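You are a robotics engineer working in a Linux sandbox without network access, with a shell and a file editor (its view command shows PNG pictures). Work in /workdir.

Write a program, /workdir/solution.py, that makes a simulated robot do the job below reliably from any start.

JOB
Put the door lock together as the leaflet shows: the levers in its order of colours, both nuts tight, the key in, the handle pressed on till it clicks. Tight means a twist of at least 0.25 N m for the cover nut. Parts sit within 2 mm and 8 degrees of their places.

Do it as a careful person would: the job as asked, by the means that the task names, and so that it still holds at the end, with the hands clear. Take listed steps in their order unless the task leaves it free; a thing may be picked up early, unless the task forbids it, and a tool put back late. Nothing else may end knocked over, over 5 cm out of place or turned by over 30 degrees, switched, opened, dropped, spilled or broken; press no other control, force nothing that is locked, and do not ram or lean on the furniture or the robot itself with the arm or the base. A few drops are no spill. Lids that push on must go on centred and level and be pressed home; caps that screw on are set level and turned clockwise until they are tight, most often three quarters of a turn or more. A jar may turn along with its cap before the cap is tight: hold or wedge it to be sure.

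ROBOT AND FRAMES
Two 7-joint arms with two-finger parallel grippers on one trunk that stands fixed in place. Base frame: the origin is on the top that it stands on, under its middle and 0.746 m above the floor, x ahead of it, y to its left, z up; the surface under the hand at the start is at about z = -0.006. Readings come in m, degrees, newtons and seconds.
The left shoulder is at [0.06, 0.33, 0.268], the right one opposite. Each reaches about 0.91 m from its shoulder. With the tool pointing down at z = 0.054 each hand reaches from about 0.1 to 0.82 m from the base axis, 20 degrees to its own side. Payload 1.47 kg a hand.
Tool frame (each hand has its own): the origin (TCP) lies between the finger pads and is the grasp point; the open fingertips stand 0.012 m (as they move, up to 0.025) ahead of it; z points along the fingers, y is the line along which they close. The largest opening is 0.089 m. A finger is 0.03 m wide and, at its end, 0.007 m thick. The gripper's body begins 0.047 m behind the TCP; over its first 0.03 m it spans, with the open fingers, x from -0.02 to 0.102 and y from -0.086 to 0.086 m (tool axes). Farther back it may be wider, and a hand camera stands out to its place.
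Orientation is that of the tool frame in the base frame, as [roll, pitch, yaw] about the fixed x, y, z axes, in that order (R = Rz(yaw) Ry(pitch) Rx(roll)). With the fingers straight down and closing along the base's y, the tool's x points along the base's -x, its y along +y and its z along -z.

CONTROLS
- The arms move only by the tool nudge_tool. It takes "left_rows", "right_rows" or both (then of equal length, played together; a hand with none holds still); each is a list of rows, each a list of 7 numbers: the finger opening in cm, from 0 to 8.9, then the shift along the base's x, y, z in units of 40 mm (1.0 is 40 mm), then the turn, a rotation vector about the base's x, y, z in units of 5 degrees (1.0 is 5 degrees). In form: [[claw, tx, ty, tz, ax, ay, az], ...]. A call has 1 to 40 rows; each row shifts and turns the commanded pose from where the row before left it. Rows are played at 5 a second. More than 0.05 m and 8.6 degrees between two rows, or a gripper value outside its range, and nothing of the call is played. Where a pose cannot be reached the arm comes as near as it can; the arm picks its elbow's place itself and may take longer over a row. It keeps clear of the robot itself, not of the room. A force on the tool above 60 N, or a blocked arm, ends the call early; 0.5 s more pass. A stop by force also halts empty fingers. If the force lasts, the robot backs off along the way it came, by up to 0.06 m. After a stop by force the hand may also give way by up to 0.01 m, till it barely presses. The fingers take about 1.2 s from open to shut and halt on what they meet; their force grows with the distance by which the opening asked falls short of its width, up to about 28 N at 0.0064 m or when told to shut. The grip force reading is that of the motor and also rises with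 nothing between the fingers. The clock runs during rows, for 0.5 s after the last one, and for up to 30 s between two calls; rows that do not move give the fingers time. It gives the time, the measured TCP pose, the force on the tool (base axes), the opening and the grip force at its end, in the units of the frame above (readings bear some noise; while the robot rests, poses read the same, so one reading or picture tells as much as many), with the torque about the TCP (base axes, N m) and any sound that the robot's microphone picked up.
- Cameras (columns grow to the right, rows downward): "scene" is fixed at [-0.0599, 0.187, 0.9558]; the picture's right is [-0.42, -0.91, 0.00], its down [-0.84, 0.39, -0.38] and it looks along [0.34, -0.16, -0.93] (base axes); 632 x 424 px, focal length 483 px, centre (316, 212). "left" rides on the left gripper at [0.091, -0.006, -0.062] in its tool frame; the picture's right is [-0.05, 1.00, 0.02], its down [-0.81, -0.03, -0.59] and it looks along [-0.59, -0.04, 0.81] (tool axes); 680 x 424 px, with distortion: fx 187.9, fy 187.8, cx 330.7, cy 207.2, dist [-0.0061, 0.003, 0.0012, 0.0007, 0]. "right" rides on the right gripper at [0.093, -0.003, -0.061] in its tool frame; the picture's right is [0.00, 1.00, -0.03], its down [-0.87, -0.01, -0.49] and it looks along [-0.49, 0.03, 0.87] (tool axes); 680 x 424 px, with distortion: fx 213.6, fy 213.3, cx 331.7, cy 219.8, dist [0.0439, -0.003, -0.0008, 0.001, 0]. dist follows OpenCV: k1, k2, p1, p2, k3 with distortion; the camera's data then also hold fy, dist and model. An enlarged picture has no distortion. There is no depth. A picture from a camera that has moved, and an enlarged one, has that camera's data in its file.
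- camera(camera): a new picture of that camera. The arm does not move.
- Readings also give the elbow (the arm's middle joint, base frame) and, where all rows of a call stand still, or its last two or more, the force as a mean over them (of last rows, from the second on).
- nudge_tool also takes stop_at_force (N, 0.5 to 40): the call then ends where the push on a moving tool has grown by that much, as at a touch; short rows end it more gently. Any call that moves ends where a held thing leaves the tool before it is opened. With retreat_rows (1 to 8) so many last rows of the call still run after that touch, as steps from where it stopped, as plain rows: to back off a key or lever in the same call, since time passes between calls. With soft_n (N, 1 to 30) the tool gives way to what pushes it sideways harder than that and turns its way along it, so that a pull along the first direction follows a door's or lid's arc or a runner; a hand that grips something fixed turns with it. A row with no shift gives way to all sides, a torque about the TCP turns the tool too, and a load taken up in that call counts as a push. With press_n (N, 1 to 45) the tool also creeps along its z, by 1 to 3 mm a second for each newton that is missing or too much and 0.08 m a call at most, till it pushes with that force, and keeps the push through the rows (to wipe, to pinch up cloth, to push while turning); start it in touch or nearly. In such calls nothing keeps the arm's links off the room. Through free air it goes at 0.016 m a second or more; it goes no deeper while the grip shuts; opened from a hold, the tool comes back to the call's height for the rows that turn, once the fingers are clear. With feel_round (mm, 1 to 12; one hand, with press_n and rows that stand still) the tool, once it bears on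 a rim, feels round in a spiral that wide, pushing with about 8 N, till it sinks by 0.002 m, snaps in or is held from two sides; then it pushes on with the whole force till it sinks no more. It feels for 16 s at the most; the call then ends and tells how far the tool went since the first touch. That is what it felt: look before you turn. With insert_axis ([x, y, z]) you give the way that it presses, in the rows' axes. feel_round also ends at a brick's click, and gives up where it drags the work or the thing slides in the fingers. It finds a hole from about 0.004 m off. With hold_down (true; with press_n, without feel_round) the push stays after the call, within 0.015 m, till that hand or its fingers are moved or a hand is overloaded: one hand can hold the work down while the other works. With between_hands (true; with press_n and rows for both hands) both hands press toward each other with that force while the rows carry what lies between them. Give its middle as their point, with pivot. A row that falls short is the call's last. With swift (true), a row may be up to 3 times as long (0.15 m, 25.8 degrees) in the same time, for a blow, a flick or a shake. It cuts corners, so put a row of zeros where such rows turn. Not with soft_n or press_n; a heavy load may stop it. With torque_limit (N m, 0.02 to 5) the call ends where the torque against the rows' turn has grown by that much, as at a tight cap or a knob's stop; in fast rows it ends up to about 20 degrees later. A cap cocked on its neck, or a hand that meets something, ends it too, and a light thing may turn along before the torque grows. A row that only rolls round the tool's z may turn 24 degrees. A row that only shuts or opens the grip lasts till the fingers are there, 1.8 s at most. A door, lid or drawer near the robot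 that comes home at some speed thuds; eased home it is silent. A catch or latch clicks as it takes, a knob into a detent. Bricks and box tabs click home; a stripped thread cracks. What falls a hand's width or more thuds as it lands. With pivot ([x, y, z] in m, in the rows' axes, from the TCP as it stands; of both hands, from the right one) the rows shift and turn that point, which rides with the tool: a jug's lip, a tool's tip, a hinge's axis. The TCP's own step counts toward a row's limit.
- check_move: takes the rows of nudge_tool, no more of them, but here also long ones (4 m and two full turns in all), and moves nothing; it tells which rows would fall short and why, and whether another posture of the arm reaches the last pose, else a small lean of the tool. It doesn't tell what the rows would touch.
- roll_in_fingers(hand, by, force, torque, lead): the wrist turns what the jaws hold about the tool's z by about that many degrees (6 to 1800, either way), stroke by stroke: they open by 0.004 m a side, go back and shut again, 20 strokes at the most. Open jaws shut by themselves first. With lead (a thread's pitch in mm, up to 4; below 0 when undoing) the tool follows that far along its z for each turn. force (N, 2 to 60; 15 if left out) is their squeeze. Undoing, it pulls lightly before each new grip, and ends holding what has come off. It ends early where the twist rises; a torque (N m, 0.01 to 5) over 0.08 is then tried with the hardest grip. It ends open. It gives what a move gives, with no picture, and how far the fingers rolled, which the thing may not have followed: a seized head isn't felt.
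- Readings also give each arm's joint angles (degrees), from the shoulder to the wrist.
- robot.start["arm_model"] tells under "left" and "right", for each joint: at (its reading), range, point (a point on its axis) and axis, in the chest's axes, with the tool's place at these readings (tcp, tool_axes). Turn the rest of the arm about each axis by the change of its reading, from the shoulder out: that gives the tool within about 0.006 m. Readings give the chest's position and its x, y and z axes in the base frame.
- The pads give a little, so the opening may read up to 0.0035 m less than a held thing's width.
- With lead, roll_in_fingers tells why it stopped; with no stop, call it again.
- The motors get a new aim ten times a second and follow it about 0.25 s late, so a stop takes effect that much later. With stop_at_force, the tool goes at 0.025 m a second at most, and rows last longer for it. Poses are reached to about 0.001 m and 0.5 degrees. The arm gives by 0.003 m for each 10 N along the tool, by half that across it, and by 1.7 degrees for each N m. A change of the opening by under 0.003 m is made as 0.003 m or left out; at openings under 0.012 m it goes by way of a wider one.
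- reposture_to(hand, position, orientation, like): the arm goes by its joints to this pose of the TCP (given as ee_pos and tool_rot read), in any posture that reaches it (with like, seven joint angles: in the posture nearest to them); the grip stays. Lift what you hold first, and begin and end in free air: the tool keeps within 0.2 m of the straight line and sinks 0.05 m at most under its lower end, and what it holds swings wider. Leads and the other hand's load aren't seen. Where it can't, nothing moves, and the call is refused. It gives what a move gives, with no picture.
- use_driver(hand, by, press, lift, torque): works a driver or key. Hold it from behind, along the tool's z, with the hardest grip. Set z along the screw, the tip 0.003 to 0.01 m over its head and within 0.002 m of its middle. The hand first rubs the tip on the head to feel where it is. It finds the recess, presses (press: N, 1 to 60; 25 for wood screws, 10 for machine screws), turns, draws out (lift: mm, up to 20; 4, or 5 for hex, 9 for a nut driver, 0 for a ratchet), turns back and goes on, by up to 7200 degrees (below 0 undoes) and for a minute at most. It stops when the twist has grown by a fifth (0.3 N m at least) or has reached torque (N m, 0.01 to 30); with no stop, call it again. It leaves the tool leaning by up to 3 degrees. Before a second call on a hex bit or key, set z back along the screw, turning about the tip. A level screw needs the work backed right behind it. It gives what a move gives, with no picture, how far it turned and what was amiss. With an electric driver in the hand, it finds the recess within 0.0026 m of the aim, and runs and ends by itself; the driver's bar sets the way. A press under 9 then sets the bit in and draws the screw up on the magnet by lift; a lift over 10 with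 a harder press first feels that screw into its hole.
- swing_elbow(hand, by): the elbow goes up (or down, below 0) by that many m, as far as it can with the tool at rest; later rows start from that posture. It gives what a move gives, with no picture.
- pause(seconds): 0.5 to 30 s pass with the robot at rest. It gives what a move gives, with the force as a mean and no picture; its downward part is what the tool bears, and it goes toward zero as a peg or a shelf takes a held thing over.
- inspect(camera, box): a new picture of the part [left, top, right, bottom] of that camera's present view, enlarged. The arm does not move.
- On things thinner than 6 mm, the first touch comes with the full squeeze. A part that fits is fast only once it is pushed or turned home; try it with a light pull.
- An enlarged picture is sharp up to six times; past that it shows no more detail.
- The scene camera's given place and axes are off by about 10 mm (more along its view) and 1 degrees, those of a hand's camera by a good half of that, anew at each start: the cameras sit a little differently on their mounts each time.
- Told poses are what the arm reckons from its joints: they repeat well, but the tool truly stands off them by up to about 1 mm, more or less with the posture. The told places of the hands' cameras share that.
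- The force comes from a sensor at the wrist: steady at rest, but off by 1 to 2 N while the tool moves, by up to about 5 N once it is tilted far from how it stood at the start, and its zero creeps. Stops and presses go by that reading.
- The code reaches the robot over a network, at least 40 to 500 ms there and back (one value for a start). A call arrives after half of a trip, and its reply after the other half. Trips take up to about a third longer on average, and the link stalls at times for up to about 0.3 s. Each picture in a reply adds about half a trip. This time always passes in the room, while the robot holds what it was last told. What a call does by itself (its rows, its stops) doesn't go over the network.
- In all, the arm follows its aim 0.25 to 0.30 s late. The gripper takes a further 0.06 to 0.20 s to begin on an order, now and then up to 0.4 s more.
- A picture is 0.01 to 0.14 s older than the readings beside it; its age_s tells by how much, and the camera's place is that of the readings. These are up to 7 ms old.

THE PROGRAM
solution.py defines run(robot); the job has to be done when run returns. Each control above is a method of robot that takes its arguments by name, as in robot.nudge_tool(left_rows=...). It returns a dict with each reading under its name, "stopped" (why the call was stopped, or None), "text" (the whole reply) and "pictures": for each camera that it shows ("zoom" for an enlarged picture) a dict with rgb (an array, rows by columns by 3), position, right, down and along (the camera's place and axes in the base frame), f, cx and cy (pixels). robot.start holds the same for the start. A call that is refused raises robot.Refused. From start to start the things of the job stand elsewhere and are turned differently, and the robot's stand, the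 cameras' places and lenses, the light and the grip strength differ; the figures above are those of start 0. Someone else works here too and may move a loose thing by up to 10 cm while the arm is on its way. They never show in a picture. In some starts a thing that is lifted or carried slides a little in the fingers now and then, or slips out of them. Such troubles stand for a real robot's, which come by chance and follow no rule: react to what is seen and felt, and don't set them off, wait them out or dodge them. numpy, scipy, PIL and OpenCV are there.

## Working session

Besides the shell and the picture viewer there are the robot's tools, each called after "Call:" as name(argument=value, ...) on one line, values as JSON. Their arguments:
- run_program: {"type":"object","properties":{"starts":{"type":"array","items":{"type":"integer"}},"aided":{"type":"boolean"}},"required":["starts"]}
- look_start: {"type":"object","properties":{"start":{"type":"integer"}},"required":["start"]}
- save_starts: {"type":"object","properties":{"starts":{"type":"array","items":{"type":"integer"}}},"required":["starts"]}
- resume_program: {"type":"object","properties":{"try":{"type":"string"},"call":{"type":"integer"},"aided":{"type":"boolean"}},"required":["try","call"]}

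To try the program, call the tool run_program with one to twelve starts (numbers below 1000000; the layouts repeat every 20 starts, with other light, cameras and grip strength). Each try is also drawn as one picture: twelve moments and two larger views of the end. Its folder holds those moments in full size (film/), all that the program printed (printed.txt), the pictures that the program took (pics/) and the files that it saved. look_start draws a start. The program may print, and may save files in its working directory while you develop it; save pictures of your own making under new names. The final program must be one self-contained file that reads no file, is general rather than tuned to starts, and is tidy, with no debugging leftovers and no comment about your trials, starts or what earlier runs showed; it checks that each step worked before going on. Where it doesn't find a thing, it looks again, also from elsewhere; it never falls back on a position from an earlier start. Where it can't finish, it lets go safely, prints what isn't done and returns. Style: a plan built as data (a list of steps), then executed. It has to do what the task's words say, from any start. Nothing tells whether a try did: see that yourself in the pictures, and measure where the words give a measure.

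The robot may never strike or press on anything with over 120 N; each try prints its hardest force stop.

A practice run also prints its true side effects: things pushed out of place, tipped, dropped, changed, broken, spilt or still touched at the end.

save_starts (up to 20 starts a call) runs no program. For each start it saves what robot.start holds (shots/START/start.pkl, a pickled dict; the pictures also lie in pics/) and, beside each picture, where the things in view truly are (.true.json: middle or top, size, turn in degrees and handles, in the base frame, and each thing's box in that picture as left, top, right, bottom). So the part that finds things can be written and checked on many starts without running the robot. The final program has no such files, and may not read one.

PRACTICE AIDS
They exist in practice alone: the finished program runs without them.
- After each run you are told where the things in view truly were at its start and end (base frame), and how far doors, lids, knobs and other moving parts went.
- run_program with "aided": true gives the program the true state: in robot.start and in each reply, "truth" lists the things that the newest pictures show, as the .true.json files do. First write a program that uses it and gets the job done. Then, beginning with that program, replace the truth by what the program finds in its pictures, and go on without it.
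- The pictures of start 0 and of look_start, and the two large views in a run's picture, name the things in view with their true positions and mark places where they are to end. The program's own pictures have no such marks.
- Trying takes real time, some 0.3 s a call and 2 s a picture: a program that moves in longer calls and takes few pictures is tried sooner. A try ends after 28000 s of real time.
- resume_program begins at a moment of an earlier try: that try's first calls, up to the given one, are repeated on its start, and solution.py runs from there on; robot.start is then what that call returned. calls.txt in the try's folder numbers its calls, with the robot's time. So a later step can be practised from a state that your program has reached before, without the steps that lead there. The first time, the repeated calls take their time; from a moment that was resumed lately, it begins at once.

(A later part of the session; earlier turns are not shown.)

View /workdir/dev/ends_final.png

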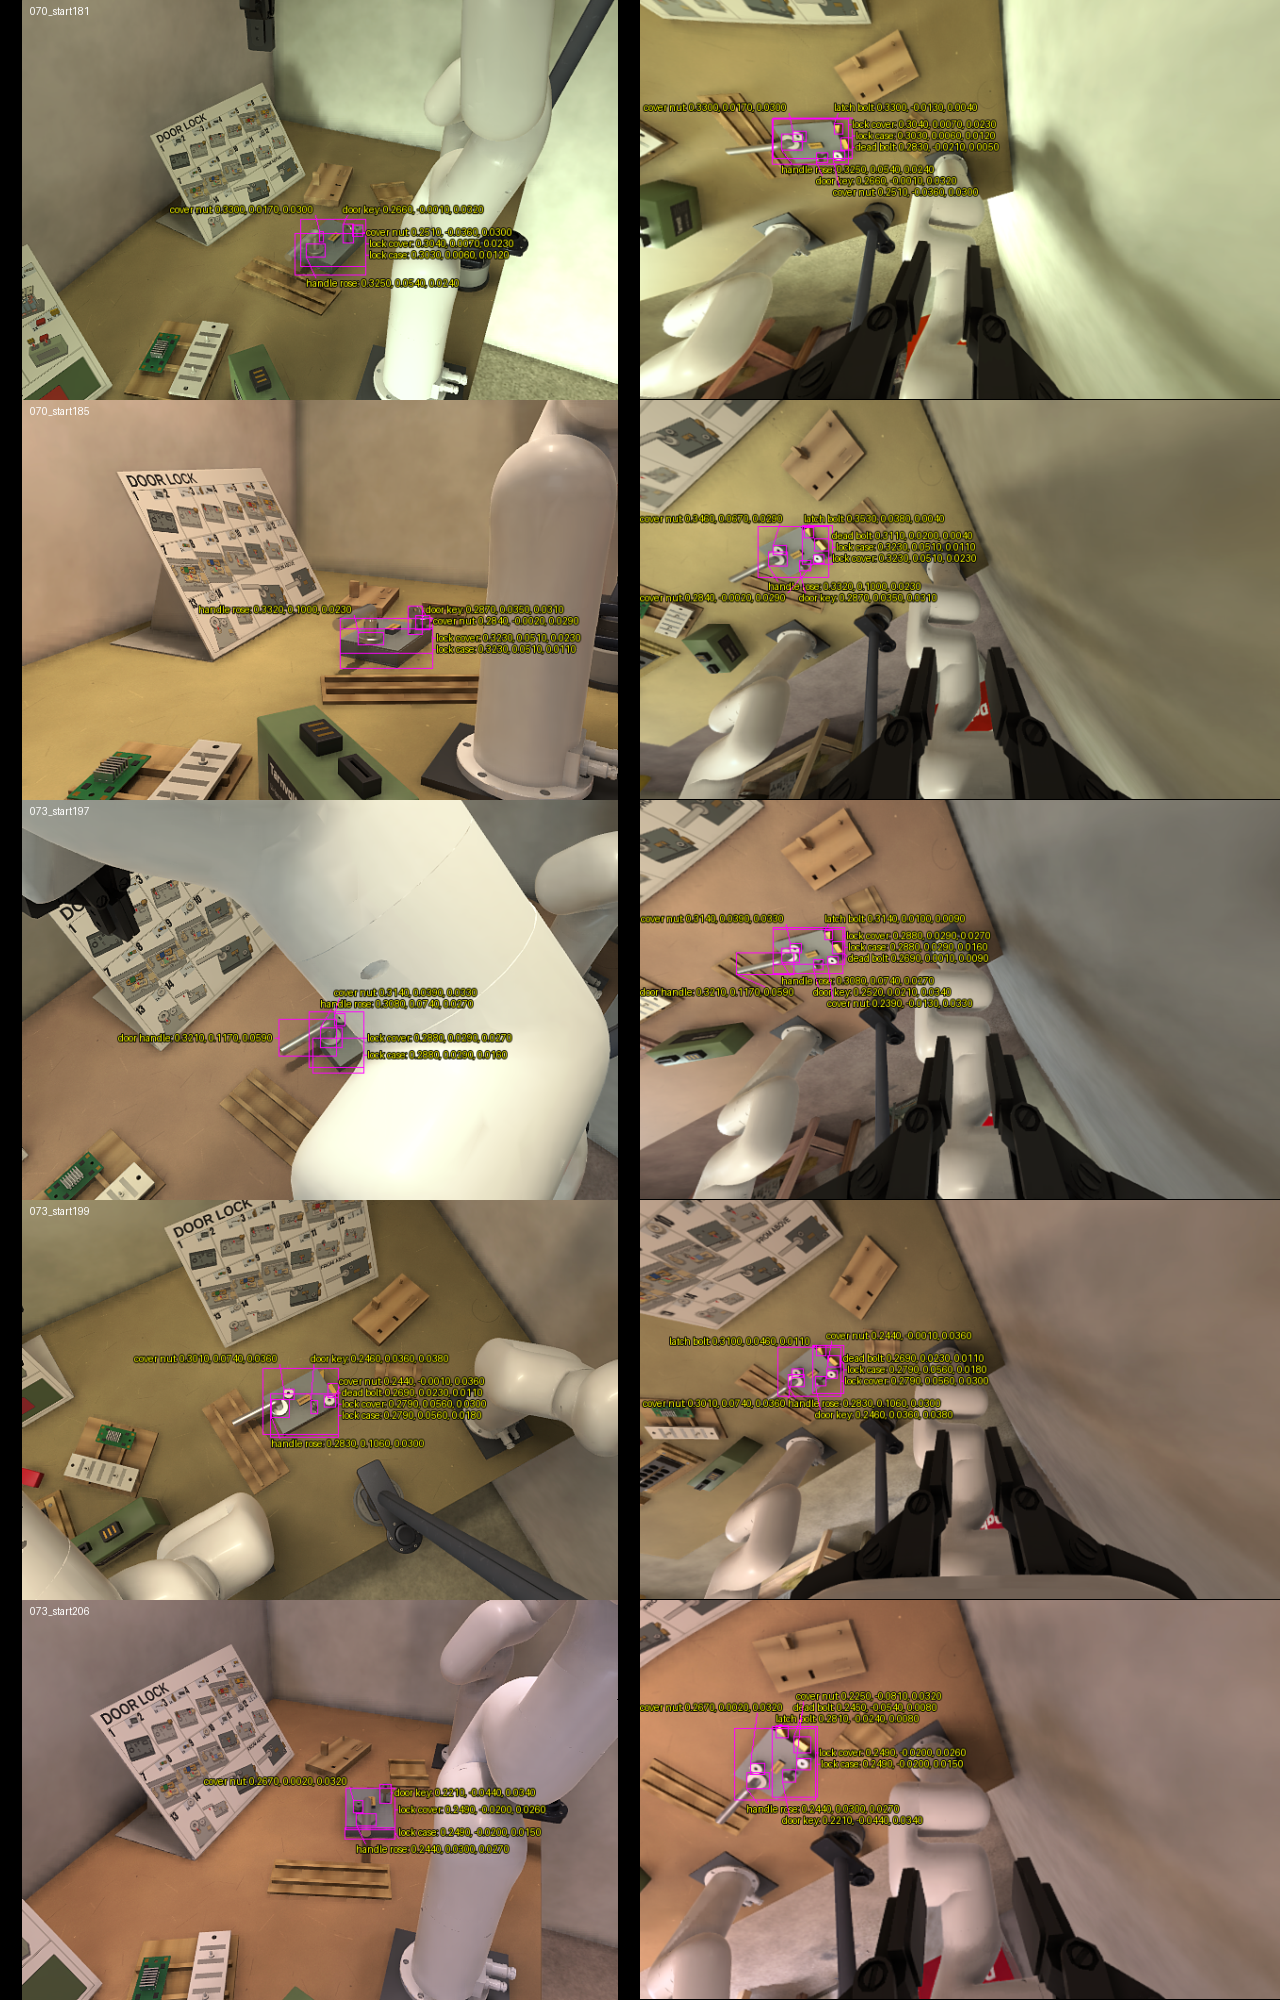

